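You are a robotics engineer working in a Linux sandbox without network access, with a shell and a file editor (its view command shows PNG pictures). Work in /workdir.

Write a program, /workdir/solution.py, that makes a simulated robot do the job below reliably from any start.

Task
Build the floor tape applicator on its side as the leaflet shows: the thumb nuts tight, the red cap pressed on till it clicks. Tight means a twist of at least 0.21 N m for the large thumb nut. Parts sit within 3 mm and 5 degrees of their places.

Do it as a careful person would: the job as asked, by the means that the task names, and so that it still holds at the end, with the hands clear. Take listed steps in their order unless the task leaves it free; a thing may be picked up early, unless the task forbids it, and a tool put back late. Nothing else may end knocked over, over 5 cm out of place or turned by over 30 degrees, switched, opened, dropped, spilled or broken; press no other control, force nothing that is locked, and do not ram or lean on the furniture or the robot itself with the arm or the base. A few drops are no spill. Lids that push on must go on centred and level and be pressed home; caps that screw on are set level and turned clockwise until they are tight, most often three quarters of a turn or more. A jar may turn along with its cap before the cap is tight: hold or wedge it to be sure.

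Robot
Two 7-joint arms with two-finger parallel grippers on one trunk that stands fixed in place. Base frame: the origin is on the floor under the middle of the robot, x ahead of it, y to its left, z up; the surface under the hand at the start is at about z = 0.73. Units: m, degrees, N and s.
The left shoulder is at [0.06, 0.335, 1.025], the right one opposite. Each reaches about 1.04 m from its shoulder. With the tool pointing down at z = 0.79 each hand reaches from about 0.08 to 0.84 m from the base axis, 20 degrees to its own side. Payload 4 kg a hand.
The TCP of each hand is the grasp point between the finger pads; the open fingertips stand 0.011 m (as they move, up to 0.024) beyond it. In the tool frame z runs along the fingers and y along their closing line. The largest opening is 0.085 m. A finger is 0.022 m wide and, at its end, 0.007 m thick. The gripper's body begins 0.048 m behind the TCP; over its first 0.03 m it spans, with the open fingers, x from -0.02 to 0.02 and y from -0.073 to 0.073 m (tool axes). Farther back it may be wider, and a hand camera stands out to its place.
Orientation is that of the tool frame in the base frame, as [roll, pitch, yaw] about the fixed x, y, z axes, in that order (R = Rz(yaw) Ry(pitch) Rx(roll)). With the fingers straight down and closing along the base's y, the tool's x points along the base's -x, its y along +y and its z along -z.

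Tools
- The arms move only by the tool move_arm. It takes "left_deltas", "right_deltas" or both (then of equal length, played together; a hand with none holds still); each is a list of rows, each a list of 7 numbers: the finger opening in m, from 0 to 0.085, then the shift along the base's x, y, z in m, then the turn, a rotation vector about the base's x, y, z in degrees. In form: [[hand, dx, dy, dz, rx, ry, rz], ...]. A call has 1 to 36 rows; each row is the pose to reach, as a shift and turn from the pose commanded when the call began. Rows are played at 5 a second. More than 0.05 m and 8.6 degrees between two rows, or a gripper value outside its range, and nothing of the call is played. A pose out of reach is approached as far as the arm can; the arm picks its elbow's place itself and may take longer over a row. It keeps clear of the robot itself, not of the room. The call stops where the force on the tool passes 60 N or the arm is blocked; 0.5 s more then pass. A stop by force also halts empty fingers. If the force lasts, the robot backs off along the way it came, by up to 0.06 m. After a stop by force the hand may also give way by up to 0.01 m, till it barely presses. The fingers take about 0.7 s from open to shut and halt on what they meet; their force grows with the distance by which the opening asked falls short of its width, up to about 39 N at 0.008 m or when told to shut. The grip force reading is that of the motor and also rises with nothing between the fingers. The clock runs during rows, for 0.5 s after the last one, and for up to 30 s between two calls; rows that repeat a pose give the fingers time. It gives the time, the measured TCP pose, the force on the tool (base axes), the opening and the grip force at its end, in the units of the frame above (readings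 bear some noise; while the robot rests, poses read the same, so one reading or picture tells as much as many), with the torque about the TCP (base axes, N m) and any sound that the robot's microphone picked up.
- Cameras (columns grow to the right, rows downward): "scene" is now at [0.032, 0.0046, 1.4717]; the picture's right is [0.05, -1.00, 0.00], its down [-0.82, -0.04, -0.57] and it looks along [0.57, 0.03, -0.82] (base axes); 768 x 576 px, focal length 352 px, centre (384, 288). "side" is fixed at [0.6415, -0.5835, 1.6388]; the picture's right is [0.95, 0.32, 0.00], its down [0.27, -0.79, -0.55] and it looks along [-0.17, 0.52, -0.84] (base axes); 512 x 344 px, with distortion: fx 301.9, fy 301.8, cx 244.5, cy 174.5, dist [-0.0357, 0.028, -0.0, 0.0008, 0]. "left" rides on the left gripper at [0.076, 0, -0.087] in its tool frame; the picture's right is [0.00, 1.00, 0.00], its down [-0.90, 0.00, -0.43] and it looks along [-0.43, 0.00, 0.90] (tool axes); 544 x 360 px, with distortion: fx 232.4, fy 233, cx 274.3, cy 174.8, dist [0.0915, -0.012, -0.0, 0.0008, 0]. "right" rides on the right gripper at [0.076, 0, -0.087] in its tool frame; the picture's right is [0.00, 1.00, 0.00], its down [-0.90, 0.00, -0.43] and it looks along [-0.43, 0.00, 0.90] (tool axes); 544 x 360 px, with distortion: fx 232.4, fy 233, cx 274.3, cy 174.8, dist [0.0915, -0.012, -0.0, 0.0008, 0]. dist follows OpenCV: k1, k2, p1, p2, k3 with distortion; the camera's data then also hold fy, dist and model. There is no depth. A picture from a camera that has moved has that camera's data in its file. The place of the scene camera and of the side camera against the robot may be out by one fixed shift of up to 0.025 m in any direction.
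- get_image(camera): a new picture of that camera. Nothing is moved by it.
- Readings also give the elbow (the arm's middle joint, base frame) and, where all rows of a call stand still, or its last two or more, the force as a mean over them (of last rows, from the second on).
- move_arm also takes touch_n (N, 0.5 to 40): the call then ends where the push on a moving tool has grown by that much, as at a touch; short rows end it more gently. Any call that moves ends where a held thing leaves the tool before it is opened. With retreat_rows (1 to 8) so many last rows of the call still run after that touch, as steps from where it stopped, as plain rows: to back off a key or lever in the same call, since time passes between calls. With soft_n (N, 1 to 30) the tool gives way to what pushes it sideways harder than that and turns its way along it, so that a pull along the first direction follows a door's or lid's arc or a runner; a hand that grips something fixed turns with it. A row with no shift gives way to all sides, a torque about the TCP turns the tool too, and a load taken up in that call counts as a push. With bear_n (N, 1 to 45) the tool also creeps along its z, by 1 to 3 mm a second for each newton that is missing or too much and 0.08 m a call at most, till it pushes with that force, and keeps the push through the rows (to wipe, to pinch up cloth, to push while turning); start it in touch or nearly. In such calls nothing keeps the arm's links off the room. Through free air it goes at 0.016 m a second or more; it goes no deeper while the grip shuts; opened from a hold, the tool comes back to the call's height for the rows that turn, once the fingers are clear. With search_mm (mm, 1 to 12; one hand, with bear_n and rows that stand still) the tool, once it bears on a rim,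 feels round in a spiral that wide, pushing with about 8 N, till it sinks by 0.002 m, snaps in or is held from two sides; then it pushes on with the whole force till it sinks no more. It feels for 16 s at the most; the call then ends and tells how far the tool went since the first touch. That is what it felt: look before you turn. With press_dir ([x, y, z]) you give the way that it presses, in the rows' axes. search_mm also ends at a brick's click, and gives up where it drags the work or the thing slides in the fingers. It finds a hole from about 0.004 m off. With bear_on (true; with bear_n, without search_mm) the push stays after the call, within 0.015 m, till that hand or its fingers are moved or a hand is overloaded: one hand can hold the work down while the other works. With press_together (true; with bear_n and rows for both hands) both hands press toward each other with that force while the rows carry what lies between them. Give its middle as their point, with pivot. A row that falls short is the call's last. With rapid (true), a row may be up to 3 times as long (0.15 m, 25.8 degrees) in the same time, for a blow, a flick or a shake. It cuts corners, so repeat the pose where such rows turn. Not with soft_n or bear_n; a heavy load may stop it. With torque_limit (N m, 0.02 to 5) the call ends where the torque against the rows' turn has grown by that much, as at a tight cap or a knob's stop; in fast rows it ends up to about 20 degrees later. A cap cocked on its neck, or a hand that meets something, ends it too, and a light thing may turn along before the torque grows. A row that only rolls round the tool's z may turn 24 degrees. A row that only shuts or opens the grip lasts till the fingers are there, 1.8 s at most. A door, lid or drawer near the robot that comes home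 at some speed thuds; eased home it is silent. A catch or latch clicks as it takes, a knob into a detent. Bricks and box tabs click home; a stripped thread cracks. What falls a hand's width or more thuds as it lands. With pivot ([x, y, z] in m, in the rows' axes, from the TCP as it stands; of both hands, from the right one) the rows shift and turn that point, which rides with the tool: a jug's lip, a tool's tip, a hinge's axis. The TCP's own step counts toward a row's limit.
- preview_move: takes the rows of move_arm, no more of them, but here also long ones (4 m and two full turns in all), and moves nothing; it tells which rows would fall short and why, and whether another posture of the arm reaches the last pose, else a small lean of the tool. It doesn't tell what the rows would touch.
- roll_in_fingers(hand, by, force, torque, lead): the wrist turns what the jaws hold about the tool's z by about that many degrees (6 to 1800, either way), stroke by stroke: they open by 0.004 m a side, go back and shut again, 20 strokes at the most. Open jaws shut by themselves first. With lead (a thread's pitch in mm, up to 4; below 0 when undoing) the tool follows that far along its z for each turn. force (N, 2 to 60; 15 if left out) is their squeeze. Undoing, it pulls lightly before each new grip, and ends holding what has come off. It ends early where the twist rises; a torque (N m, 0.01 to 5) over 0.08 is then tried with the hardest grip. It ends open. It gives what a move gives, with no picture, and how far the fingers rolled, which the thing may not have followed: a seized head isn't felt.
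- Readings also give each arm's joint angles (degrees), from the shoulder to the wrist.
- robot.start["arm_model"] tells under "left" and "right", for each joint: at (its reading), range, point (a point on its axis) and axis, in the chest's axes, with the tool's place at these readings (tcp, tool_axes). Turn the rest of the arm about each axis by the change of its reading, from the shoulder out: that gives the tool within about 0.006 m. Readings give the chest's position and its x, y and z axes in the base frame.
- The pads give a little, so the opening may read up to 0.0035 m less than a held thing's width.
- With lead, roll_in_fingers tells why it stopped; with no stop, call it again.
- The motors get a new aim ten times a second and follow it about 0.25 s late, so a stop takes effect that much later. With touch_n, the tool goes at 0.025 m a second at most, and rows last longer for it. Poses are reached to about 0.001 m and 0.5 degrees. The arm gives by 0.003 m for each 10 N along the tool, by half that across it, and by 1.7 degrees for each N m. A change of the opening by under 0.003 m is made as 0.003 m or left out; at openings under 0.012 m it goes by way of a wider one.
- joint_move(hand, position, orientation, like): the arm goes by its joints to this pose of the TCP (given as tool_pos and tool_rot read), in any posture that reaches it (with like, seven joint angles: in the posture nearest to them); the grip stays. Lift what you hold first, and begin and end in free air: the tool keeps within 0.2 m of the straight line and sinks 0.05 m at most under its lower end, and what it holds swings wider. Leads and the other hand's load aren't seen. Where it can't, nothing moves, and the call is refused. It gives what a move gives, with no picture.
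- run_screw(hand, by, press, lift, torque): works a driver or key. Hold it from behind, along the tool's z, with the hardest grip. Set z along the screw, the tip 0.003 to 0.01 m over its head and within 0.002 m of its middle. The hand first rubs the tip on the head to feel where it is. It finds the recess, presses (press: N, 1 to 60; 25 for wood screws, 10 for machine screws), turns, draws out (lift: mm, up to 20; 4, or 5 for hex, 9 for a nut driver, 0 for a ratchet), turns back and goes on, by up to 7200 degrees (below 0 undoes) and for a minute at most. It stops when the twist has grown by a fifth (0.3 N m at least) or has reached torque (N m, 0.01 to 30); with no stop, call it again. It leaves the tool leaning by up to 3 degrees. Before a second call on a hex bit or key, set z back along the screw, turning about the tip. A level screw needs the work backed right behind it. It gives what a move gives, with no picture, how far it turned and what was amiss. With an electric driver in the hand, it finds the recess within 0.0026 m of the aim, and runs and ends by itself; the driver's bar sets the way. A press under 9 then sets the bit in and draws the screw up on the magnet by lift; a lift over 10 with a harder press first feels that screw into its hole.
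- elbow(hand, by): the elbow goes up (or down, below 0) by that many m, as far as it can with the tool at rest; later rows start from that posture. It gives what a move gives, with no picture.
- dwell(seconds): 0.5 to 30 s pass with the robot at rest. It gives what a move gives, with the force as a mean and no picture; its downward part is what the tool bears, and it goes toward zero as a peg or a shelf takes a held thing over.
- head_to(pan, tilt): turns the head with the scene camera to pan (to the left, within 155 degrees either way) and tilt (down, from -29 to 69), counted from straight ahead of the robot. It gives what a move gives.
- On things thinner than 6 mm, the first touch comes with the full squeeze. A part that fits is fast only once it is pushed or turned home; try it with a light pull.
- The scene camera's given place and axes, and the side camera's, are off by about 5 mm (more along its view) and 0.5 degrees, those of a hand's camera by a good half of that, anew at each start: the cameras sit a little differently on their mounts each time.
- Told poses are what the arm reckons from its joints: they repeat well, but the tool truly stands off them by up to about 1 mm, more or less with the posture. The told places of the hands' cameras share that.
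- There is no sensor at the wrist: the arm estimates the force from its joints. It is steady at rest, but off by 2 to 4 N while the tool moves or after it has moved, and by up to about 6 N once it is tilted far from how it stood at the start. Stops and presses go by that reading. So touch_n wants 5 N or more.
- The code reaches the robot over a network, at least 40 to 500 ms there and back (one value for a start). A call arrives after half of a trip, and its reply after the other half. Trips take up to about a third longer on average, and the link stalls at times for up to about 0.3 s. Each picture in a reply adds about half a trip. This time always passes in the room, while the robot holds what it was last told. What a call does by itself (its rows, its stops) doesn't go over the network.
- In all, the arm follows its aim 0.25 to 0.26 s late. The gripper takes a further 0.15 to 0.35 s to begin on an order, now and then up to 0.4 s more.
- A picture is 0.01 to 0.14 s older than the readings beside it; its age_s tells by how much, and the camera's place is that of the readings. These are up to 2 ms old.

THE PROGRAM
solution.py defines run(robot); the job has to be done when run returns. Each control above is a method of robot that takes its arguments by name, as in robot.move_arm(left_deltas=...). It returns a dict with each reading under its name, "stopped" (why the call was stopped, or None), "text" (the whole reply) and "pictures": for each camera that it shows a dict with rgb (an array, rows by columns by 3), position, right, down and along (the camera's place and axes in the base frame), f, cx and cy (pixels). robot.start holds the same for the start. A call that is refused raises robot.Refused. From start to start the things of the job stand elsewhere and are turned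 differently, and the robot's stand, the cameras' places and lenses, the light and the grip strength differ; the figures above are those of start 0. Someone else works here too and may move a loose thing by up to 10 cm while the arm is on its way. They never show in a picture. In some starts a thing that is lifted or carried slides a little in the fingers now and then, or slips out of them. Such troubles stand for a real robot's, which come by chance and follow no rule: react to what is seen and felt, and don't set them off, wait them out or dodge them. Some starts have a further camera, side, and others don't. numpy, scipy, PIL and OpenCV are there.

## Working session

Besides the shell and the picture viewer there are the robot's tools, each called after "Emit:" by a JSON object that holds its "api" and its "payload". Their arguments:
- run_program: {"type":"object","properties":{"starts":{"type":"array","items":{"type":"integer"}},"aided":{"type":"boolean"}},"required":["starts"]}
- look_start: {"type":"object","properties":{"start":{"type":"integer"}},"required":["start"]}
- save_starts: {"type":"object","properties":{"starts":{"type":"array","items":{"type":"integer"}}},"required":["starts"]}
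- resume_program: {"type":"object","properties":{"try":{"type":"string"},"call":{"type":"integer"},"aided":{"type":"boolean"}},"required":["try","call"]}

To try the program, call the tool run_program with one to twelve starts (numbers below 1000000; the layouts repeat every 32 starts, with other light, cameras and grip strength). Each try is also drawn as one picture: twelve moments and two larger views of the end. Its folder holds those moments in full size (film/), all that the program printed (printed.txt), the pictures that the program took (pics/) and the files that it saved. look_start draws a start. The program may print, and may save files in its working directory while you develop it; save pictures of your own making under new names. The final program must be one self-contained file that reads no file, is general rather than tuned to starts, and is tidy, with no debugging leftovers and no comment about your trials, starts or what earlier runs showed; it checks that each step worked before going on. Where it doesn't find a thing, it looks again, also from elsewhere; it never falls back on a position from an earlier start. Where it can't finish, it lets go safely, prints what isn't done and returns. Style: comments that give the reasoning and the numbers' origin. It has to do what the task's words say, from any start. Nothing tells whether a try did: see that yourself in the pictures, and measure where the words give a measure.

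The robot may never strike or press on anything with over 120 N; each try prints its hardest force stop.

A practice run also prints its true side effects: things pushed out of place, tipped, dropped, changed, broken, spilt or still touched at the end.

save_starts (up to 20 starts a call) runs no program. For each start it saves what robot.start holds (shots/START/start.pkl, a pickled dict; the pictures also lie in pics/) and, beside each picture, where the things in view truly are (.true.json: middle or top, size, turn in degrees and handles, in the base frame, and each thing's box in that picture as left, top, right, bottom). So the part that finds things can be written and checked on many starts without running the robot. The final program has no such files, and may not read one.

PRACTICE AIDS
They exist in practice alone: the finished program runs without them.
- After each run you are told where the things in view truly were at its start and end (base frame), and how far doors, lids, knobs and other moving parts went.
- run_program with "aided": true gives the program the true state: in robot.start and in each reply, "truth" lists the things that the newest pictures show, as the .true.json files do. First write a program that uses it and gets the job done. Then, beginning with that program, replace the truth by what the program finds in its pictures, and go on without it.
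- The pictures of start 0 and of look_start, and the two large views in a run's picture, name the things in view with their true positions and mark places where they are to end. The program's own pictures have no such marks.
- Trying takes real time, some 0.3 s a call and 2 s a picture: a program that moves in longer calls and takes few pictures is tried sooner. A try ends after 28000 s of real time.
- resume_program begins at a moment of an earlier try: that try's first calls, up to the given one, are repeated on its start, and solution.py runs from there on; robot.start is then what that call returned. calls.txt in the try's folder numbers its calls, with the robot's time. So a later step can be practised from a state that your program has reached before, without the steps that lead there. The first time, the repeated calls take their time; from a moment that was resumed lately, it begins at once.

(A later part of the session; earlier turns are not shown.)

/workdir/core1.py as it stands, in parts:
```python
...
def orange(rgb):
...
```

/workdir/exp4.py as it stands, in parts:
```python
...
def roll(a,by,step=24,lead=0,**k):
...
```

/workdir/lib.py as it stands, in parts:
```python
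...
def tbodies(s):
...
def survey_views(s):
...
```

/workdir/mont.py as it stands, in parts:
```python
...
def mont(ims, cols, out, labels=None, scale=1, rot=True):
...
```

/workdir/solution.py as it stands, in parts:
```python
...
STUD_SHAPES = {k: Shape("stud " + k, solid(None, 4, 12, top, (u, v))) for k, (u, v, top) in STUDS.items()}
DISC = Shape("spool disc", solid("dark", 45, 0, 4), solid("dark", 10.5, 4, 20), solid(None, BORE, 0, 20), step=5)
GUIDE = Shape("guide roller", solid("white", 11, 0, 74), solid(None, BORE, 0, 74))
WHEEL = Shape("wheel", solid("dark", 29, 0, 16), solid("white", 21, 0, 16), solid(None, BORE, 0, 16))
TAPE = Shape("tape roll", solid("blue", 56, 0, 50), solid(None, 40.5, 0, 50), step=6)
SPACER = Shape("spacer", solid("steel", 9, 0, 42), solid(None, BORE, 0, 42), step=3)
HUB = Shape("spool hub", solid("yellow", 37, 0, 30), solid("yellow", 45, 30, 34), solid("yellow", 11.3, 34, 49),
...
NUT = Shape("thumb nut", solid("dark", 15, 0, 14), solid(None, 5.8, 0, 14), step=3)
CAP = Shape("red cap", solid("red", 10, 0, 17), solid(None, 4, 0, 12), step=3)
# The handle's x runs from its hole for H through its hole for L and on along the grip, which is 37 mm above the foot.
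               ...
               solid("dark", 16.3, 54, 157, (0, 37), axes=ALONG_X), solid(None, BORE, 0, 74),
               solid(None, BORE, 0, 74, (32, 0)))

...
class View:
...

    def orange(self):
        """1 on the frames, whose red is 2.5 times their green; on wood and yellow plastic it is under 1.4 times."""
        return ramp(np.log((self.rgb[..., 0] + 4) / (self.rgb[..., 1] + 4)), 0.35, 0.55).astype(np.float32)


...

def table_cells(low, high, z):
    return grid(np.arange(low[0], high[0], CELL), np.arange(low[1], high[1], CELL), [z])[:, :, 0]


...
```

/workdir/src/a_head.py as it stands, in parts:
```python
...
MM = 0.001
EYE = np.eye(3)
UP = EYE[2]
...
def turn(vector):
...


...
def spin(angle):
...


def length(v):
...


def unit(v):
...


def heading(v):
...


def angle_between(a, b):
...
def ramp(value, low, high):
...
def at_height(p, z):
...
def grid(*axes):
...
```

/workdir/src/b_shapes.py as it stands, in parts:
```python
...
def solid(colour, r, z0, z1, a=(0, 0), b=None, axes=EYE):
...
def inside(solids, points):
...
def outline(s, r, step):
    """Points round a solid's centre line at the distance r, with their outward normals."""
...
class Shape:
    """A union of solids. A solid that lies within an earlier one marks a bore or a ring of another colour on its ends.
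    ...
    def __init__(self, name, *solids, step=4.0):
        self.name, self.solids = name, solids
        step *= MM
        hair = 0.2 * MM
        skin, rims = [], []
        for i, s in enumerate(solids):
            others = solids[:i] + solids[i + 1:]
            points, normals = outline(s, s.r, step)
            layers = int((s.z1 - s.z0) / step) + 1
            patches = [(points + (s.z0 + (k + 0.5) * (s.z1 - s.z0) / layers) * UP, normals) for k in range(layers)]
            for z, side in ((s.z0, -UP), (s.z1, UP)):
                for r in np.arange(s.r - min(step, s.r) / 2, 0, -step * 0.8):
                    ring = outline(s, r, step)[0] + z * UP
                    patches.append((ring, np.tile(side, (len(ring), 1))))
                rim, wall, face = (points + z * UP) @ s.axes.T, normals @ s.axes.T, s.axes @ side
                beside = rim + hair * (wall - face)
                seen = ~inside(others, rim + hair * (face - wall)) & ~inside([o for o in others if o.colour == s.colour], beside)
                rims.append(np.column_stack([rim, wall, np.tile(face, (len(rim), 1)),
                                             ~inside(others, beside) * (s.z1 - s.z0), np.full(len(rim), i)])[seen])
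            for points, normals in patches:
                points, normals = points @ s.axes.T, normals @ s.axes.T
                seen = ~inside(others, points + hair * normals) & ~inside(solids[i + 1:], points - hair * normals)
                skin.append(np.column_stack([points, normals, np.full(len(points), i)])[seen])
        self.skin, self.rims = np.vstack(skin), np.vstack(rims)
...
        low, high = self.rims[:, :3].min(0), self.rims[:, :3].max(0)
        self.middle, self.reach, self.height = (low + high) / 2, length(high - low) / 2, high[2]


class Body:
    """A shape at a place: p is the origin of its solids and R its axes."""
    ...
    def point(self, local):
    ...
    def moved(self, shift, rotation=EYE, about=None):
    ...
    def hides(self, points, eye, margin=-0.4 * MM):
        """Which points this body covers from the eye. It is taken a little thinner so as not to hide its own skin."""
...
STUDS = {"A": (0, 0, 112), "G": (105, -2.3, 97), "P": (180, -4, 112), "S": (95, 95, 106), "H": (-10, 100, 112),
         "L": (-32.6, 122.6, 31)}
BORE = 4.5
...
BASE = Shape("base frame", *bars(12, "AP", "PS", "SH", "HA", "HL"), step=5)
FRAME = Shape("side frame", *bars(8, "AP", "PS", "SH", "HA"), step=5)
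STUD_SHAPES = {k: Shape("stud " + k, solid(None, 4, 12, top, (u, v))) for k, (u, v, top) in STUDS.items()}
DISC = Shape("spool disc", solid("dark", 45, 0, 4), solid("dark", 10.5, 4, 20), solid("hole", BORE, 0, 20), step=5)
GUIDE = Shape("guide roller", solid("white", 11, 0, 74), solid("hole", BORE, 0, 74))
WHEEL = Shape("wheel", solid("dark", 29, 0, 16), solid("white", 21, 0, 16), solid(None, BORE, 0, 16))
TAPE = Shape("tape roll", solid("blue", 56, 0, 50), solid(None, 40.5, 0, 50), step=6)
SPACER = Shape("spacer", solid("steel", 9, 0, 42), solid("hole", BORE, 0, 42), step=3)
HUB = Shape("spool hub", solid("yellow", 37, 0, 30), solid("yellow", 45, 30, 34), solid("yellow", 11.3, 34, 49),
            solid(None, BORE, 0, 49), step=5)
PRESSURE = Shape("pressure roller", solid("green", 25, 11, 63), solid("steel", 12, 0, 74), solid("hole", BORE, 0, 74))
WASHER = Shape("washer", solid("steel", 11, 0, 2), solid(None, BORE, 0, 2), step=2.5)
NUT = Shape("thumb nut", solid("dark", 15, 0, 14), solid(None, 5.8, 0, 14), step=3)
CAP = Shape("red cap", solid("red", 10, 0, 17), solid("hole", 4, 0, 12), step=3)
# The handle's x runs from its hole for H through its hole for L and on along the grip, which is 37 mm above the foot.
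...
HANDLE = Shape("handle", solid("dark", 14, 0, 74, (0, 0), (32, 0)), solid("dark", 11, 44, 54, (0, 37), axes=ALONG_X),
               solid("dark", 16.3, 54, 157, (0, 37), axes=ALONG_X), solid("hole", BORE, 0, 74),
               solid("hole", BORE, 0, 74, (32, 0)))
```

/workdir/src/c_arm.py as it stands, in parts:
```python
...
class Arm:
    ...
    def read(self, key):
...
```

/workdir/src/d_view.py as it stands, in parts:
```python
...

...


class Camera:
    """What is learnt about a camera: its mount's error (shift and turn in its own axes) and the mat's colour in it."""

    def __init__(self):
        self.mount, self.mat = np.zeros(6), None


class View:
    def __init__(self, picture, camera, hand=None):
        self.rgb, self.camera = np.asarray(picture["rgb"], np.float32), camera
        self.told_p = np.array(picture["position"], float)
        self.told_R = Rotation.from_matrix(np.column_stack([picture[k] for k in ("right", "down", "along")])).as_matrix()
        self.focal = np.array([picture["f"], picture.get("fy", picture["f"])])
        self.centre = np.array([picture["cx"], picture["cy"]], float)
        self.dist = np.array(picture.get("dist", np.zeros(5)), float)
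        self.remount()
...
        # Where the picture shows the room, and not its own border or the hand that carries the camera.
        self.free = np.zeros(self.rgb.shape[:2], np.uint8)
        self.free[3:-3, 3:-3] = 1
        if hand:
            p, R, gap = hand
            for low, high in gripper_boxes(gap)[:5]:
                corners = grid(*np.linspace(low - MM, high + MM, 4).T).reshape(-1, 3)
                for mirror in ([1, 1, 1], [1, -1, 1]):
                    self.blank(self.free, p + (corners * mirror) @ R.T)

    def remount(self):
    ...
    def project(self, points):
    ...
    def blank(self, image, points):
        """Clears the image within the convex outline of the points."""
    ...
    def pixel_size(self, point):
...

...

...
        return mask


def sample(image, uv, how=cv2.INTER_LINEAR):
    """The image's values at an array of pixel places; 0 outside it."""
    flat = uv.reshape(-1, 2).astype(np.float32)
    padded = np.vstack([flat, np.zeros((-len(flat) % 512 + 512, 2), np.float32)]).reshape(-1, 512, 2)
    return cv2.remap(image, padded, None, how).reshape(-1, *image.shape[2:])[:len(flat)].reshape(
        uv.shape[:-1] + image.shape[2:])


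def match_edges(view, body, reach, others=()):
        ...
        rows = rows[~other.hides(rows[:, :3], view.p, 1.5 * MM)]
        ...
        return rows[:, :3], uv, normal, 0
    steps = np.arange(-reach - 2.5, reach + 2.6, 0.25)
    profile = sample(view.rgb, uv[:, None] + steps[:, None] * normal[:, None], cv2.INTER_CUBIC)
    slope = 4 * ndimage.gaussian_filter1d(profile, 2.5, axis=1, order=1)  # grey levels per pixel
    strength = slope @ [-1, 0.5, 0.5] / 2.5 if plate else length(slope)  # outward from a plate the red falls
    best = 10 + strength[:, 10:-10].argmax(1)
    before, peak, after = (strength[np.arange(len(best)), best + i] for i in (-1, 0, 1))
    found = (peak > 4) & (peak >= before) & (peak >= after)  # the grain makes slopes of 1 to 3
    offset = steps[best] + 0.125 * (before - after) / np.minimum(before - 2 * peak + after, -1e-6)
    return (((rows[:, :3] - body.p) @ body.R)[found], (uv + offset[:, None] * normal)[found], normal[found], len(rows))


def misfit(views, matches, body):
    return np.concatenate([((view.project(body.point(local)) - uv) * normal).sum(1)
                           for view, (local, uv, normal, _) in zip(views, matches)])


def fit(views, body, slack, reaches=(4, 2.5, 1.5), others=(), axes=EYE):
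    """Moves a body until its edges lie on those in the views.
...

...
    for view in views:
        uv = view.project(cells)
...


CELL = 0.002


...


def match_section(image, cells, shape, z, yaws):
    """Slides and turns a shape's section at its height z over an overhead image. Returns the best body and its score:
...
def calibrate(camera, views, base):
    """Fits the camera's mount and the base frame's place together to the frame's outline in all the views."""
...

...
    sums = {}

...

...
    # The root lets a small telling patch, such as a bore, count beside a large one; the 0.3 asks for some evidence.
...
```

View /workdir/v/a.png

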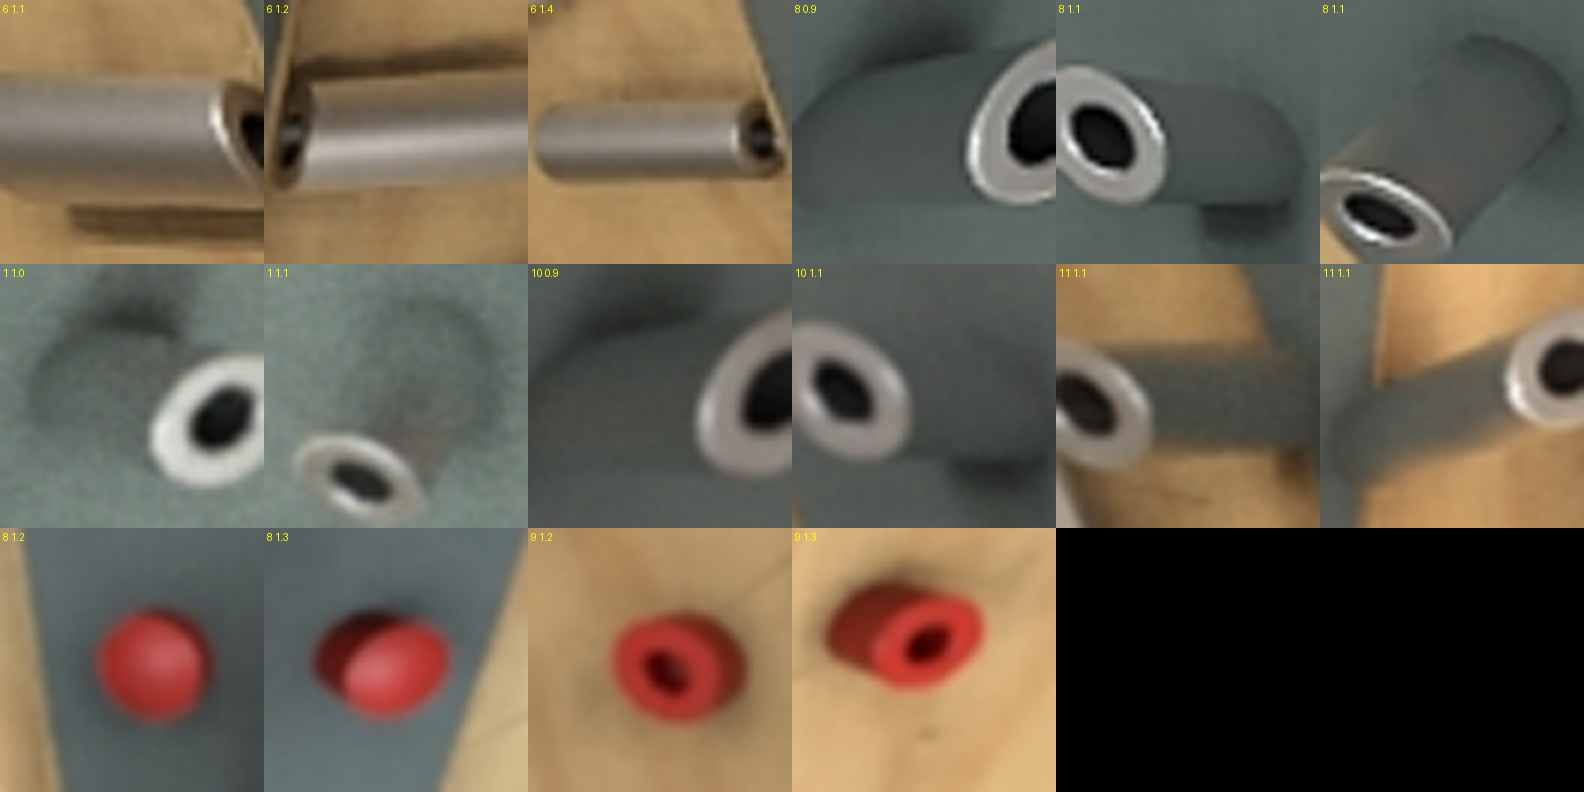

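```bash
cd /workdir && python3 - <<'E'
s=open('src/b_shapes.py').read()
for a,b in [('solid(None, BORE, 0, 20)','solid("hole", BORE, 0, 20)'),('solid(None, BORE, 0, 74)','solid("hole", BORE, 0, 74)'),
  ('solid(None, BORE, 0, 42)','solid("hole", BORE, 0, 42)'),('solid(None, 4, 0, 12)','solid("hole", 4, 0, 12)'),('solid(None, BORE, 0, 74, (32, 0))','solid("hole", BORE, 0, 74, (32, 0))')]:
    assert a in s; s=s.replace(a,b)
open('src/b_shapes.py','w').write(s)

s=open('src/d_view.py').read()
s=s.replace('''class Camera:''','''# Means and spreads of (log brightness, log red/green, log blue/green) less the mat's, from close-ups in varied light.
# Counted from the mat, they hold whatever the camera's exposure and colour cast.
COLOURS = {"mat": [(-0.1, 0, 0), (0.25, 0.02, 0.018)], "wood": [(0.2, 0.26, -0.32), (0.4, 0.04, 0.07)],
           "orange": [(0, 0.68, -0.45), (0.5, 0.13, 0.22)], "red": [(-0.3, 1.1, -0.07), (0.35, 0.2, 0.09)],
           "yellow": [(0.1, 0.26, -1.0), (0.5, 0.07, 0.2)], "green": [(-0.6, -0.55, -0.45), (0.5, 0.13, 0.12)],
           "blue": [(-0.3, -0.35, 0.62), (0.6, 0.15, 0.15)], "white": [(0.7, 0.07, 0.01), (0.15, 0.03, 0.03)],
           "steel": [(0.4, 0.09, 0), (0.25, 0.035, 0.04)], "dark": [(-0.7, 0.07, 0.035), (0.5, 0.03, 0.035)],
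           "hole": [(-1.3, 0, 0), (0.3, 9, 9)]}


class Camera:''')
s=s.replace('''        self.remount()
        # Where''','''        self.remount()
        log = np.log(cv2.GaussianBlur(self.rgb, (0, 0), 0.6) + 4)
        self.tint, self.colours = log @ np.float32([[1 / 3, 1, 0], [1 / 3, -1, -1], [1 / 3, 0, 1]]), {}
        # Where''')
a=s.index('    def orange(self):'); b=s.index('def sample(')
s=s[:a]+'''    def colour(self, name):
        """From 0 to 1 for each pixel: how much more it looks like this colour than like the mat, the table or neither."""
        if self.camera.mat is None:
            # Till the mat is known only the frames can be told: their red is twice their green, the table's 1.3 times.
            return ramp(self.tint[..., 1], 0.35, 0.55).astype(np.float32)
        if name not in self.colours:
            tint = np.maximum(self.tint - self.camera.mat, np.float32([-1.5, -9, -1.2]))  # in deep shade the grain rules
            far = {key: length((tint - np.float32(COLOURS[key][0])) / np.float32(COLOURS[key][1]))
                   for key in {name, "mat", "wood"}}
            own = far.pop(name)
            self.colours[name] = ramp(np.minimum(np.min(list(far.values()), 0), 3.5) - own, -0.5, 1).astype(np.float32)
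        return self.colours[name]

    def unexplained(self, bodies):
        """The free part of the picture without what these bodies cover."""
        mask = self.free.copy()
        for body in bodies:
            if length(self.project(body.middle) - self.centre) < self.centre[0] * 1.3 + body.shape.reach / self.pixel_size(body.middle):
                for hull in body.shape.hulls:
                    self.blank(mask, body.point(hull))
        return mask


'''+s[b:]
a=s.index('def overhead('); b=s.index('CELL = ')
s=s[:a]+'''def overhead(views, colour, cells, others=()):
    """A colour's mean over the views at a grid of points, nearer views counting more; 0 where none sees the point."""
    total, weight = 0.0, 1.0
    for view in views:
        uv = view.project(cells)
        seen = sample(view.unexplained(others), uv, cv2.INTER_NEAREST) / length(cells - view.p) ** 3
        total, weight = total + seen * sample(view.colour(colour), uv), weight + seen
    return (total / weight).astype(np.float32)


'''+s[b:]
s=s.replace('''def table_cells(low, high, z):
    return grid(np.arange(low[0], high[0], CELL), np.arange(low[1], high[1], CELL), [z])[:, :, 0]''','''def cells_round(p, reach):
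    """A level grid round a point, reaching so far along x and y."""
    return grid(*(np.arange(c - r, c + r, CELL) for c, r in zip(p, np.broadcast_to(reach, 2))), [p[2]])[:, :, 0]''')
s+='''

def likeness(views, masks, body, shifts=np.zeros((1, 3))):
    """For each shift of the body, how well the views' colours agree with it, from 0 to 1: the share of its skin that
    shows its colour, less the share of a band round its outline that does so too."""
    skin = body.shape.skin[::1 + len(body.shape.skin) // 500]
    points, normals = body.point(skin[:, :3]), skin[:, 3:6] @ body.R.T
    colours = np.array([s.colour for s in body.shape.solids])[skin[:, 6].astype(int)]
    # Steel and white plastic show their colour only where they face the lamps; elsewhere they take the mat's.
    telling = colours.astype(bool) & (~np.isin(colours, ("steel", "white")) | (normals[:, 2] > 0.6))
    sums = {}

    def add(key, view, mask, points, weights, image):
        uv = view.project(points + shifts[:, None])
        weights = weights * sample(mask, uv, cv2.INTER_NEAREST) / (view.pixel_size(body.middle) / MM) ** 2
        sums[key] = sums.get(key, 0) + np.array([(weights * sample(image, uv)).sum(1), weights.sum(1)])

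    for view, mask in zip(views, masks):
        facing = (unit(view.p - points) * normals).sum(1)
        shown = telling & (facing > 0.3) & ~body.hides(points, view.p)
        for colour in set(colours[shown]):
            pick = shown & (colours == colour)
            add(colour, view, mask, points[pick], facing[pick], view.colour(colour))
        edges = body.edges(view.p)[::2]
        sight = unit(edges[:, :3] - view.p)
        outward = unit(edges[:, 6:9] - sight * (edges[:, 6:9] * sight).sum(1, keepdims=True))
        band = edges[:, :3] + (2 * view.pixel_size(body.middle) + 1.5 * MM) * outward
        add("band", view, mask, band[~body.hides(band + 0.3 * unit(band - view.p), view.p, MM)], 1.0,
            view.colour(body.shape.solids[0].colour))
    band = sums.pop("band", np.zeros(2))
    # The root lets a small telling patch, such as a bore, count beside a large one; the 1 asks for some evidence.
    weights = [np.sqrt(seen) for _, seen in sums.values()]
    shares = [good / (seen + 1e-9) for good, seen in sums.values()]
    return sum(w * s for w, s in zip(weights, shares)) / (sum(weights) + 0.3) - band[0] / (band[1] + 1) + 0 * shifts[:, 0]
'''
s=s.replace("the 1 asks for some evidence","the 0.3 asks for some evidence")
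open('src/d_view.py','w').write(s)

s=open('src/b_shapes.py').read()
s=s.replace('''        low, high = self.rims''','''        self.hulls = [np.vstack([outline(s, s.r + MM, 0.008)[0] + z * UP for z in (s.z0, s.z1)]) @ s.axes.T for s in solids]
        low, high = self.rims''')
open('src/b_shapes.py','w').write(s)
E
mv src/e_tmp.py tmp_e.py
cat > src/e_bench.py <<'E'


# ----------------------------------------------------------------------------------------------------------------------
# What is on the table
# ----------------------------------------------------------------------------------------------------------------------

MAT_THICKNESS = 0.010
SUPPORT = 0.008  # the washers and the side frame are laid out on supports of this height
# The tilts at which a part can come to rest: upright, leaning on the mat's edge, on its side, upside down.
RESTS = {FRAME: (0,), TAPE: (0, 90), HUB: (0, 75, 155, 180), PRESSURE: (0, 90), HANDLE: (0, 90, -90),
         DISC: (0, 155, 180), WHEEL: (0, 15, 90), GUIDE: (0, 90), NUT: (0, 18, 35, 90), CAP: (0, 25, 90, 180),
         WASHER: (0,), SPACER: (0, 90)}
ALIKE_BOTH_WAYS_UP = (TAPE, PRESSURE, WHEEL, GUIDE, NUT, WASHER, SPACER)


def find_base(views, cells):
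    """The base frame: of the two orange frames, the one with a lug at L."""
    image = overhead(views, "orange", cells)
    for _ in range(2):
        frame, score = match_section(image, cells, FRAME, FRAME.height - 1e-4, range(0, 360, 4))
        base = Body(BASE, at_height(frame.p, cells[0, 0, 2] - BASE.height), frame.R)
        lug = length(cells - base.point(np.append(STUDS["L"][:2], 12) * MM)) < 0.008
        if score > 0.4 and lug.any() and image[lug].mean() > 0.4:
            return base
        image[inside(FRAME.solids, (cells - MM * UP - frame.p) @ frame.R)] = 0
    return None


def largest_patch(mask, cells):
    labels = ndimage.label(ndimage.binary_opening(mask, iterations=3))[0]
    return cells[labels == 1 + np.bincount(labels.ravel(), minlength=2)[1:].argmax()]


class Bench:
    """The mat, the leaflet, the rig (the base frame with the parts that are on it) and the loose parts."""

    def __init__(self, base):
        self.base, self.mounted, self.loose = base, [], []
        self.mat_z = base.p[2]
        self.mat = self.leaflet = self.bare = None

    def on_rig(self, body):
        """A body given in the base frame's own axes, as it stands in the room."""
        return Body(body.shape, self.base.point(body.p), self.base.R @ body.R)

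    def rig(self):
        studs = [Body(shape, self.base.p, self.base.R) for shape in STUD_SHAPES.values()]
        return [self.base, *studs, *map(self.on_rig, self.mounted)]

    def bodies(self, but=None):
        return self.rig() + [body for body in self.loose if body is not but]

    def learn_mat_colour(self, views):
        """The mat's colour in a camera: the median over the ground round the base frame, most of which is bare."""
        ground = cells_round(at_height(self.base.middle, self.mat_z), (0.1, 0.2))[::3, ::3]
        views[0].camera.mat = np.median(np.vstack([
            sample(view.tint, view.project(ground))[sample(view.unexplained(self.rig()), view.project(ground)) > 0]
            for view in views]), 0)

    def whole_table(self):
        return cells_round(at_height(self.base.middle, self.mat_z), (0.36, 0.66))

    def map_table(self, views):
        cells = self.whole_table()
        bare = overhead(views, "mat", cells) > 0.5
        centre, size, angle = cv2.minAreaRect(np.float32(largest_patch(bare, cells)[:, :2]))
        self.mat = np.append(centre, 0), spin(angle), np.array(size) / 2 + CELL / 2
        self.bare = cells, ndimage.distance_transform_edt(bare) * CELL
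        # The leaflet is the large white patch behind the rig. Seen from the front, that patch begins at its foot: the
        # side of its outline that shows the most length toward the robot.
        cells = cells - MAT_THICKNESS * UP
        white = (overhead(views, "white", cells) > 0.5) & (self.beyond_mat(cells) > -0.06) & (cells[..., 0] > self.base.middle[0])
        patch = largest_patch(ndimage.binary_closing(white, iterations=2), cells)
        if len(patch) * CELL ** 2 > 0.008:
            corners = cv2.approxPolyDP(cv2.convexHull(np.float32(patch[:, :2])), 0.004, True)[:, 0]
            sides = np.roll(corners, -1, 0) - corners
            i = sides[:, 1].argmin()
            self.leaflet = (at_height(corners[i] + sides[i] / 2, cells[0, 0, 2]),
                            spin(heading(sides[i]) + 90) @ turn([0, 30, 0]), length(sides[i]) / 2)

    def beyond_mat(self, points):
        centre, axes, half = self.mat
        return (abs((points - centre) @ axes)[..., :2] - half).max(-1)

    def floor(self, points, margin=0.0):
        return self.mat_z - MAT_THICKNESS * (self.beyond_mat(points) > margin)

    def behind_leaflet(self, points):
        """How far points lie behind the leaflet's face or within its width, whichever is less."""
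        if self.leaflet is None:
            return np.full(points.shape[:-1], -1.0)
        foot, axes, half = self.leaflet
        q = (points - foot) @ axes
        return np.minimum(q[..., 0], half - abs(q[..., 1]))

    def rested(self, body, lift=0.0):
        """The body, raised or lowered till it rests on the mat or the table."""
        points = body.point(body.shape.rims[:, :3])
        return body.moved((lift + (self.floor(points, -MM) - points[:, 2]).max()) * UP)

    @staticmethod
    def best_views(views, point, others, count=4):
        """The nearest views that show the point, with their masks."""
        ring = point + 0.012 * np.vstack([EYE, -EYE])
        ranked = sorted(views, key=lambda view: length(view.p - point))
        views = [view for view in ranked if sample(view.free, view.project(ring), cv2.INTER_NEAREST).mean() > 0.6][:count]
        return views, [view.unexplained(others) for view in views]

    def measure(self, body, views, others, reaches=(4, 2.5, 1.5)):
        """Fits a loose part to the views. Returns it with a score from 0 to 2, for its colours and its edges."""
        views, masks = self.best_views(views, body.middle, others)
        if not views:
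            return body, 0.0
        others = [other for other in others if length(other.middle - body.middle) < 0.12 + other.shape.reach]
        twist = 5 * (body.shape in (HANDLE, FRAME))
        body, _ = fit(views, body, (5, 5, 3, 6, 6, twist), reaches, others, body.R)
        # Height and tilt are what pictures from above tell least well, so a part that is near a flat rest is put on it.
        tilt = angle_between(body.axis, UP)
        flat = min((0, 90, 180), key=lambda rest: abs(rest - tilt))
        level = body.moved(0, turn(unit(np.cross(UP, body.axis)) * (flat - tilt)))
        rests = [self.rested(level, lift) for lift in (0, SUPPORT)[:1 + (body.shape in (WASHER, FRAME))]]
        rest = min(rests, key=lambda rest: abs(rest.p[2] - level.p[2]))
        if abs(tilt - flat) < 1.5 + 0.09 / body.shape.reach and abs(rest.p[2] - level.p[2]) < 0.0045:
            body, edges = fit(views, rest, (4, 4, 0, 0, 0, 5 * (twist or flat == 90)), (2.5, 1.5), others)
        else:
            body, edges = fit(views, body, (3, 3, 3, 4, 4, twist), (1.5,), others, body.R)
        return body, edges + likeness(views, masks, body)[0]

    def guesses(self, shape, tilt, views, cells, others):
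        """Likely places for a part that rests at this tilt, each with its likeness."""
        model = Body(shape, np.zeros(3), turn([tilt, 0, 0]))
        skin = model.point(shape.skin[:, :3])
        colours = np.array([s.colour for s in shape.solids])[shape.skin[:, 6].astype(int)]
        top = (shape.skin[:, 3:6] @ model.R.T)[:, 2] > 0.6
        colour = "white" if shape is WHEEL and tilt < 45 else shape.solids[0].colour
        patch = skin[top & (colours == colour)]
        lift = SUPPORT * (shape in (WASHER, FRAME))
        cells = cells + UP * (self.floor(cells) - cells[..., 2] + lift + patch[:, 2].mean() - skin[:, 2].min())[..., None]
        image = overhead(views, colour, cells, others) * (self.behind_leaflet(cells) < 0)
        if shape is FRAME:
            return [match_section(image, cells, FRAME, FRAME.height - 1e-4, range(0, 360, 3))]
        size = np.sqrt(patch[:, :2].var(0).sum())
        blobs = cv2.GaussianBlur(image, (0, 0), 0.7 * size / CELL) - cv2.GaussianBlur(image, (0, 0), 2 * size / CELL)
        blobs *= blobs == ndimage.maximum_filter(blobs, 7)
        span = np.linspace(-1, 1, 9) * max(0.6 * size, 0.008)
        shifts = grid(span, span, [0.0]).reshape(-1, 3)
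        headings = range(0, 360, 360 if tilt in (0, 180) and shape is not HANDLE else 90 if 0 < tilt < 45 else 15)
        found = []
        for peak in np.argsort(-blobs, None)[:3]:
            spot = cells.reshape(-1, 3)[peak]
            if blobs.flat[peak] < max(0.04, 0.5 * blobs.max()) or (0 < tilt < 45 and abs(self.beyond_mat(spot)) > 2 * size):
                continue
            near, masks = self.best_views(views, spot, others, 3)
            for yaw in headings if near else ():
                body = self.rested(model.moved(spot - model.middle, spin(yaw)), lift)
                scores = likeness(near, masks, body, shifts)
                found.append((self.rested(body.moved(shifts[scores.argmax()]), lift), scores.max()))
        return sorted(found, key=lambda guess: -guess[1])[:2]

    def find(self, shape, views, cells, others):
        """The best match for a part within the cells, other than the known bodies, and its score."""
        best = (None, 0.0)
        for tilt in RESTS[shape]:
            for guess, likely in self.guesses(shape, tilt, views, cells, others):
                if likely > max(0.25, best[1] - 1):
                    body, score = self.measure(guess, views, others)
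                    if score > best[1] and self.behind_leaflet(body.middle) < 0:
                        best = body, score
        return best
E
cat > t17.py <<'E'
from lib import *
import sys
ORDER=[FRAME,TAPE,HUB,PRESSURE,HANDLE,DISC,WHEEL,WHEEL,GUIDE,NUT,NUT,NUT,CAP,WASHER,WASHER,WASHER,SPACER]
for s in map(int,sys.argv[1:]):
    V=survey_views(s); B=tbodies(s); t0=time.time()
    base=calibrate(V['left'][0].camera,V['left'][:5],B[-1])[0]
    be=Bench(base)
    for h in V: be.learn_mat_colour(V[h][:5])
    views=sum(V.values(),[]); be.map_table(views)
    c,ax,half=be.mat; print(s,'mat',(c-at_height(base.p,0))*1e3,round(heading(ax[:,0]),1),half*2e3,'leaflet',be.leaflet and ((be.leaflet[0]-base.p)*1e3,round(heading(be.leaflet[1][:,0]),1),be.leaflet[2]*2e3),round(time.time()-t0,1))
    for sh in ORDER:
        t0=time.time(); b,sc=be.find(sh,views,be.whole_table(),be.bodies())
        tb=sorted([t for t in B if t.shape is sh],key=lambda t:length(t.middle-b.middle)) if b else []
        if b and sc>0.8: be.loose.append(b)
        print(f'  {sh.name:16s}{sc:.2f}',b and (b.middle*1e3).round(0),b and f'tilt {angle_between(b.axis,UP):.0f}',tb and (((b.middle-tb[0].middle)*1e3).round(1),round(angle_between(tb[0].axis,UP))),f'{time.time()-t0:.1f}s')
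    cells=be.whole_table(); im=np.dstack([overhead(views,k,cells) for k in('wood','mat','white')]); cv2.imwrite(f'v/map{s}.png',(im[::-1,::-1,::-1]*255))
E
python3 t17.py 9
```

```text
9 mat [ 82.75 -74.46   0.  ] 0.0 [356. 892.] leaflet (array([327.75,  19.54, -10.  ]), np.float64(4.5), np.float32(411.2469)) 1.3
  side frame      1.78 [397. 294. 751.] tilt 0 (array([ 0.7, -1. , -1.2]), 0) 2.4s
  tape roll       1.26 [ 352. -466.  763.] tilt 3 (array([-0.4,  1.2, -1.5]), 0) 1.6s
  spool hub       1.71 [ 527. -406.  763.] tilt 0 (array([-0.9, -1.5, -1.7]), 0) 2.5s
  pressure roller 0.74 [ 437. -189.  776.] tilt 0 (array([ 3.1,  6.4, -1.2]), 0) 1.6s
  handle          0.50 [ 159. -363.  767.] tilt 5 (array([-363.8, -677.4,   -9.8]), 0) 3.4s
  spool disc      1.70 [ 527. -282.  749.] tilt 0 (array([-1.1, -1.8, -1.2]), 0) 1.9s
  wheel           1.52 [603. 371. 747.] tilt 0 (array([-0.1,  0.8, -1.2]), 0) 1.8s
  wheel           1.31 [643. 277. 746.] tilt 5 (array([ 0.6,  2. , -1.6]), 0) 1.8s
  guide roller    1.54 [ 363. -294.  776.] tilt 0 (array([-0.1, -1.8, -1.2]), 0) 1.4s
  thumb nut       1.14 [ 603. -430.  746.] tilt 0 (array([-0.8, -1.4, -1.2]), 0) 2.0s
  thumb nut       0.89 [468.  22. 766.] tilt 102 (array([-102.7,  147.2,   19.3]), 0) 2.0s
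  thumb nut       0.69 [476.   3. 754.] tilt 90 (array([-95.3, 127.8,   6.8]), 0) 2.0s
  red cap         1.43 [ 680. -419.  737.] tilt 180 [] 2.1s
  washer          0.83 [ 91. 316. 738.] tilt 10 (array([-527.2,  361.1,  -11. ]), 0) 0.7s
  washer          0.87 [ 90. 333. 738.] tilt 0 (array([-527.5,  378.3,  -11.2]), 0) 0.5s
  washer          0.76 [702. 269. 738.] tilt 0 (array([ 84.1, 313.9, -11.2]), 0) 0.5s
  spacer          0.76 [709. 112. 744.] tilt 89 (array([ 67. , -49.7, -17.1]), 0) 1.2s[ WARN:0@32.336] global loadsave.cpp:1063 imwrite_ Unsupported depth image for selected encoder is fallbacked to CV_8U.
```

```bash
cd /workdir && cat > t18.py <<'E'
from lib import *
import sys
s=int(sys.argv[1]); V=survey_views(s); B=tbodies(s)
base=calibrate(V['left'][0].camera,V['left'][:5],B[-1])[0]
be=Bench(base)
for h in V: be.learn_mat_colour(V[h][:5]); print(V[h][0].camera.mat)
views=sum(V.values(),[]); be.map_table(views)
cells=be.whole_table(); ims=[]
for k,z in(('mat',0),('dark',0.014),('dark',0.05),('green',0.063),('steel',0.01),('steel',0.042),('white',-0.01),('wood',-0.01)):
    ims.append(np.dstack([(overhead(views,k,cells+z*UP)[::-1,::-1]*255).astype(np.uint8)]*3))
mont(ims,2,'v/a.png',rot=False)
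for b in B[:-1]:
    oth=[o for o in B if o is not b]; b2=b.moved([0,-0.001,-0.0012])
    vs,m=be.best_views(views,b.middle,oth); r,sc=be.measure(b2,views,oth)
    print(b.shape.name,likeness(vs,m,b2),round(sc,2),likeness(vs,m,r),(r.middle-b.middle)*1e3,[v.n for v in vs])
E
python3 t18.py 9
```

```text
[ 4.51 -0.04 -0.09]
[ 4.53 -0.07 -0.05]
wheel [0.87] 1.51 [0.87] [-0.1  0.8 -1.2] [21, 23, 25, 10]
wheel [0.77] 1.29 [0.82] [ 0.32  1.47 -1.2 ] [21, 25, 27]
spacer [0.67] 1.39 [0.82] [ 0.67  1.39 -1.2 ] [19, 27, 34, 21]
pressure roller [0.92] 1.29 [0.92] [ 0.6  -1.15 -1.2 ] [49, 12, 37, 15]
guide roller [0.89] 1.54 [0.9] [-0.27 -1.74 -1.2 ] [47, 49, 41, 45]
spool disc [0.98] 1.7 [0.98] [-1.12 -1.78 -1.2 ] [41, 47, 45, 49]
tape roll [0.9] 1.41 [0.91] [-0.78 -1.56 -1.2 ] [47, 43, 45, 49]
spool hub [0.97] 1.71 [0.97] [-0.9  -1.46 -1.7 ] [45, 43, 47, 49]
handle [0.83] 1.31 [0.82] [ 0.19 -0.31 -1.2 ] [23, 21, 25, 27]
side frame [0.93] 1.78 [0.93] [ 0.7  -0.96 -1.2 ] [25, 21, 23, 27]
washer [0.85] 1.25 [0.85] [ 0.05 -0.74 -1.2 ] [10, 39, 32, 17]
washer [0.82] 1.24 [0.79] [ 1.06 -0.84 -1.2 ] [39, 12, 32, 17]
washer [0.79] 1.13 [0.74] [ 1.86  0.49 -1.2 ] [41, 12, 8, 49]
thumb nut [0.73] 1.22 [0.75] [ 4.06 -1.19 -9.24] [39, 12, 8, 49]
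thumb nut [0.73] 1.32 [0.73] [-0.87 -1.92  0.53] [41, 47, 43, 49]
thumb nut [0.64] 0.97 [0.57] [ 0.65 -2.08 -1.2 ] [45, 43, 47, 32]
```

View /workdir/v/a.png

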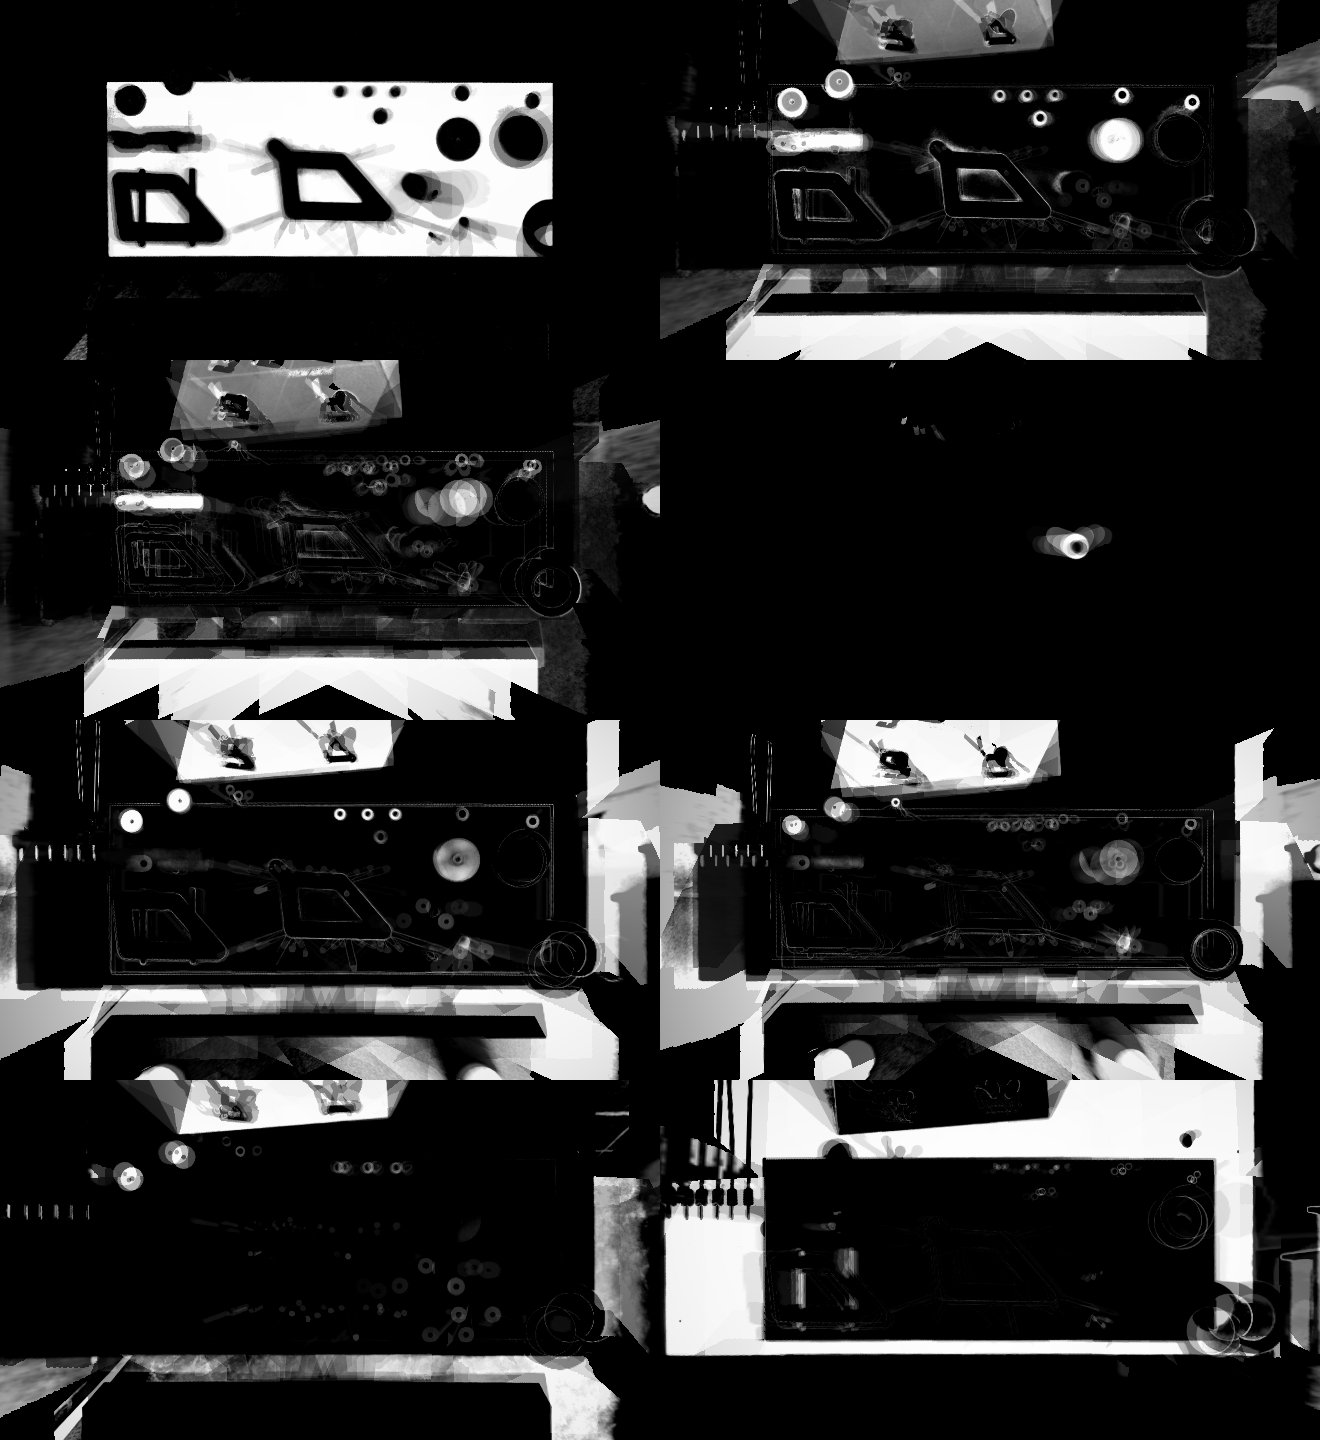

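```bash
cd /workdir && python3 - <<'E'
s=open('src/d_view.py').read()
a=s.index('    steps = np.arange(-reach'); b=s.index('    before, peak, after')
s=s[:a]+'''    steps = np.arange(-reach - 2.5, reach + 2.6, 0.25)
    across = uv[:, None] + steps[:, None] * normal[:, None]
    slope = 4 * ndimage.gaussian_filter1d(sample(view.rgb, across, cv2.INTER_CUBIC), 2.5, axis=1, order=1)  # grey levels a pixel
    strength = slope @ [-1, 0.5, 0.5] / 2.5 if plate else length(slope)  # outward from a plate the red falls
    # Shadows make strong edges too. A true outline has the solid's colour inside it only, a true crease the lit face.
    credit = np.ones(strength.shape)
    for i, s in enumerate(body.shape.solids if not plate else ()):
        if s.colour:
            own = sample(view.colour(s.colour), across[rows[:, 10] == i])
            credit[rows[:, 10] == i] = 0.3 + np.maximum(np.roll(own, 6, 1) - np.roll(own, -6, 1), 0)
    crease = np.isfinite(rows[:, 9]) & (np.cross(rows[:, 6:9], rows[:, 3:6])[:, 2] ** 2 > 0.5)
    credit[crease] = 0.3 + (slope[crease].sum(2) < 0)
    peaks = (strength >= np.roll(strength, 1, 1)) & (strength >= np.roll(strength, -1, 1))
    best = 10 + (peaks * strength * credit)[:, 10:-10].argmax(1)
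'''+s[b:]
open('src/d_view.py','w').write(s)
s=open('src/e_bench.py').read()
s=s.replace('''        centre, size, angle = cv2.minAreaRect(np.float32(largest_patch(bare, cells)[:, :2]))
        self.mat = np.append(centre, 0), spin(angle), np.array(size) / 2 + CELL / 2
''','''        self.mat = rectangle_round(largest_patch(bare, cells))
''')
s=s.replace('''        # The leaflet is the large''','''        cells = cells - MAT_THICKNESS * UP
        self.table = rectangle_round(largest_patch((overhead(views, "wood", cells) > 0.4) | (beyond(self.mat, cells) < 0.01), cells))
        # The leaflet is the large''').replace('''robot.
        cells = cells - MAT_THICKNESS * UP
''','''robot.
''')
s=s.replace('''    def beyond_mat(self, points):
        centre, axes, half = self.mat
        return (abs((points - centre) @ axes)[..., :2] - half).max(-1)

''','').replace('self.beyond_mat(','beyond(self.mat, ')
s=s.replace('''class Bench:''','''def rectangle_round(points):
    centre, size, angle = cv2.minAreaRect(np.float32(points[:, :2]))
    return np.append(centre, 0), spin(angle), (np.array(size) + CELL) / 2


def beyond(rectangle, points):
    centre, axes, half = rectangle
    return (abs((points - centre) @ axes)[..., :2] - half).max(-1)


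class Bench:''')
s=s.replace("self.mat = self.leaflet","self.mat = self.table = self.leaflet")
a=s.index('            self.leaflet = (at_h'); b=s.index('    def floor')
s=s[:a]+'''            half = length(sides[i]) / 2 / MM
            sheet = Shape("leaflet", solid(None, 1, 0, LEAFLET_HEIGHT, (0, -half), (0, half)), step=10)
            self.leaflet = [Body(sheet, at_height(corners[i] + sides[i] / 2, cells[0, 0, 2]),
                                 spin(heading(sides[i]) + 90) @ turn([0, LEAFLET_LEAN, 0]))]

'''+s[b:]
a=s.index('    def behind_leaflet'); b=s.index('    def rested')
s=s[:a]+s[b:]
s=s.replace("self.mat = self.table = self.leaflet = self.bare = None","self.mat = self.table = self.bare = None\n        self.leaflet = []")
s=s.replace("return self.rig() + [body","return self.rig() + self.leaflet + [body")
s=s.replace("* (self.behind_leaflet(cells) < 0)","* (beyond(self.table, cells) < 0.01)").replace(" and self.behind_leaflet(body.middle) < 0","")
s=s.replace("SUPPORT = 0.008","LEAFLET_HEIGHT, LEAFLET_LEAN = 300, 30  # an A3 sheet, in mm, that leans back by so many degrees\nSUPPORT = 0.008")
s=s.replace('''cv2.GaussianBlur(image, (0, 0), 0.7 * size / CELL) - cv2.GaussianBlur(image, (0, 0), 2 * size / CELL)''','''cv2.GaussianBlur(image, (0, 0), 0.7 * size / CELL) - cv2.GaussianBlur(image, (0, 0), 1.8 * size / CELL)''')
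s=s.replace("span = np.linspace(-1, 1, 9) * max(0.6 * size, 0.008)","span = np.linspace(-1, 1, 9) * max(0.7 * size, 0.008)")
s=s.replace("np.argsort(-blobs, None)[:3]","np.argsort(-blobs, None)[:4]")
open('src/e_bench.py','w').write(s)
s=open('t17.py').read()
s=s.replace("be.leaflet and ((be.leaflet[0]-base.p)*1e3,round(heading(be.leaflet[1][:,0]),1),be.leaflet[2]*2e3)","[((l.p-base.p)*1e3,round(heading(l.R[:,0]),1),l.shape.solids[0].b[1]*2e3) for l in be.leaflet],'table',be.table[2]*2e3")
s=s[:s.index("    cells=be.whole_table(); im=")]
s=s.replace("        print(f'  {sh","        if tb and length(b.middle-tb[0].middle)<0.004 and abs(np.sin(np.radians(angle_between(b.axis,tb[0].axis))))<0.1: print(f' {sh.name[-5:]} {sc:.2f}',end=''); continue\n        print(f'\\n  {sh")
open('t17.py','w').write(s)
E
(python3 t17.py 9 8 > v/o1.txt 2>&1 & python3 t17.py 11 6 > v/o2.txt 2>&1; wait); cat v/o1.txt v/o2.txt
```

```text
9 mat [ 82.75 -74.46   0.  ] 0.0 [356. 892.] leaflet [(array([327.75,  19.54, -10.  ]), np.float64(4.5), np.float64(411.24688720703125))] table [1194.  552.] 1.8
 frame 1.78  roll 1.63 l hub 1.71 oller 1.39 andle 1.34  disc 1.71 wheel 1.55
  wheel           1.38 [642. 277. 746.] tilt 11 (array([-0. ,  1.5, -1.6]), 0) 2.0s
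 oller 1.57 b nut 1.24 b nut 1.27
  thumb nut       1.22 [ 575. -126.  738.] tilt 4 (array([ 4.1, -1. , -8.9]), 0) 2.3s

  red cap         1.44 [ 680. -419.  737.] tilt 180 [] 2.5s

  washer          0.53 [254. 237. 738.] tilt 0 (array([-364.2,  281.6,  -11.2]), 0) 0.8s

  washer          0.53 [254. 237. 738.] tilt 0 (array([-364.2,  281.6,  -11.2]), 0) 0.6s

  washer          0.53 [254. 237. 738.] tilt 0 (array([-364.2,  281.6,  -11.2]), 0) 0.6s

  spacer          1.02 [704. 258. 738.] tilt 90 (array([ 62.2,  96.1, -23.3]), 0) 1.5s
8 mat [ 79.72 -74.49   0.  ] 0.0 [350. 892.] leaflet [(array([ 324.72, -100.49,  -10.  ]), np.float64(-7.1), np.float64(405.0975036621094))] table [ 551.96 1201.13] 1.8
 frame 1.89  roll 1.47 l hub 1.59 oller 1.37 andle 1.44  disc 1.48 wheel 1.59
  wheel           1.47 [792. 222. 749.] tilt 8 (array([0. , 1.1, 1.2]), 0) 1.9s

  guide roller    1.31 [889.  74. 742.] tilt 90 (array([369.8, 393.7, -35.1]), 0) 1.5s
 b nut 1.24 b nut 1.23 b nut 1.09
  red cap         1.39 [ 768. -466.  749.] tilt 0 [] 2.3s

  washer          0.90 [ 407. -577.  740.] tilt 0 (array([-361.4, -372.1,   -9. ]), 0) 0.7s

  washer          0.66 [ 404. -558.  740.] tilt 0 (array([-364.2, -353. ,   -9. ]), 0) 0.5s

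  washer          0.66 [ 404. -558.  740.] tilt 0 (array([-364.2, -353. ,   -9. ]), 0) 0.5s
 pacer 1.4611 mat [ 81.41 -75.56   0.  ] 89.8 [890.14 352.88] leaflet [(array([316.15, -77.94, -10.  ]), np.float64(2.0), np.float64(404.242431640625))] table [ 550. 1190.] 1.8
 frame 1.86  roll 1.70 l hub 1.76
  pressure roller 0.90 [ 538. -197.  778.] tilt 0 (array([2.5, 6.5, 0.6]), 0) 1.6s
 andle 1.36  disc 1.80 wheel 1.50
  wheel           1.25 [781. 282. 738.] tilt 11 (array([ 0.8, -0.4,  0.4]), 0) 2.2s

  guide roller    1.21 [ 815. -201.  742.] tilt 90 (array([376.9, -77.9, -35.4]), 0) 1.6s
 b nut 1.33 b nut 1.22
  thumb nut       0.77 [568.  30. 756.] tilt 90 (array([-150.5,  317.8,    8.6]), 0) 2.3s

  red cap         1.43 [ 711. -245.  749.] tilt 0 [] 2.5s

  washer          0.60 [ 353. -213.  740.] tilt 0 (array([-364.5,  -58.4,   -9.4]), 0) 0.8s

  washer          0.60 [ 353. -213.  740.] tilt 0 (array([-364.5,  -58.4,   -9.4]), 0) 0.5s

  washer          0.60 [ 353. -213.  740.] tilt 0 (array([-364.5,  -58.4,   -9.4]), 0) 0.5s

  spacer          0.81 [ 422. -554.  738.] tilt 97 (array([-324.1, -642.9,  -22.7]), 0) 1.3s
6 mat [80.16 -0.94  0.  ] 90.0 [744. 352.] leaflet [(array([290.16, -90.94, -10.  ]), np.float64(-2.5), np.float64(414.39111328125))] table [550. 976.] 1.0
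 frame 1.90
  tape roll       0.47 [ 473. -275.  766.] tilt 4 (array([-0.7, 33.3,  0.9]), 0) 0.7s

  spool hub       0.67 [692. 529. 752.] tilt 156 (array([ 63.6, 934.3, -13.1]), 0) 1.7s

  pressure roller 1.21 [ 532. -186.  772.] tilt 3 (array([ 0.1,  0.1, -4.9]), 0) 1.1s
 andle 1.40  disc 1.84 wheel 1.51
  wheel           1.44 [739. 270. 748.] tilt 12 (array([ 0.4, -0. , -0.4]), 0) 1.4s
 oller 1.75 b nut 1.21
  thumb nut       0.76 [ 720. -101.  748.] tilt 7 (array([ -5.7, 100.3,   1.1]), 0) 1.5s

  thumb nut       0.76 [ 720. -101.  748.] tilt 7 (array([ -5.7, 100.3,   1.1]), 0) 1.5s

  red cap         0.95 [673. 570. 740.] tilt 90 [] 1.4s

  washer          0.79 [ 355. -212.  739.] tilt 0 (array([-362.9,  -57. ,   -9.7]), 0) 0.4s

  washer          0.79 [ 355. -212.  739.] tilt 0 (array([-362.9,  -57. ,   -9.7]), 0) 0.3s

  washer          0.79 [ 355. -212.  739.] tilt 0 (array([-362.9,  -57. ,   -9.7]), 0) 0.3s

  spacer          0.99 [ 359. -209.  740.] tilt 84 (array([-413.1, -412.4,    1.5]), 90) 1.0s
```

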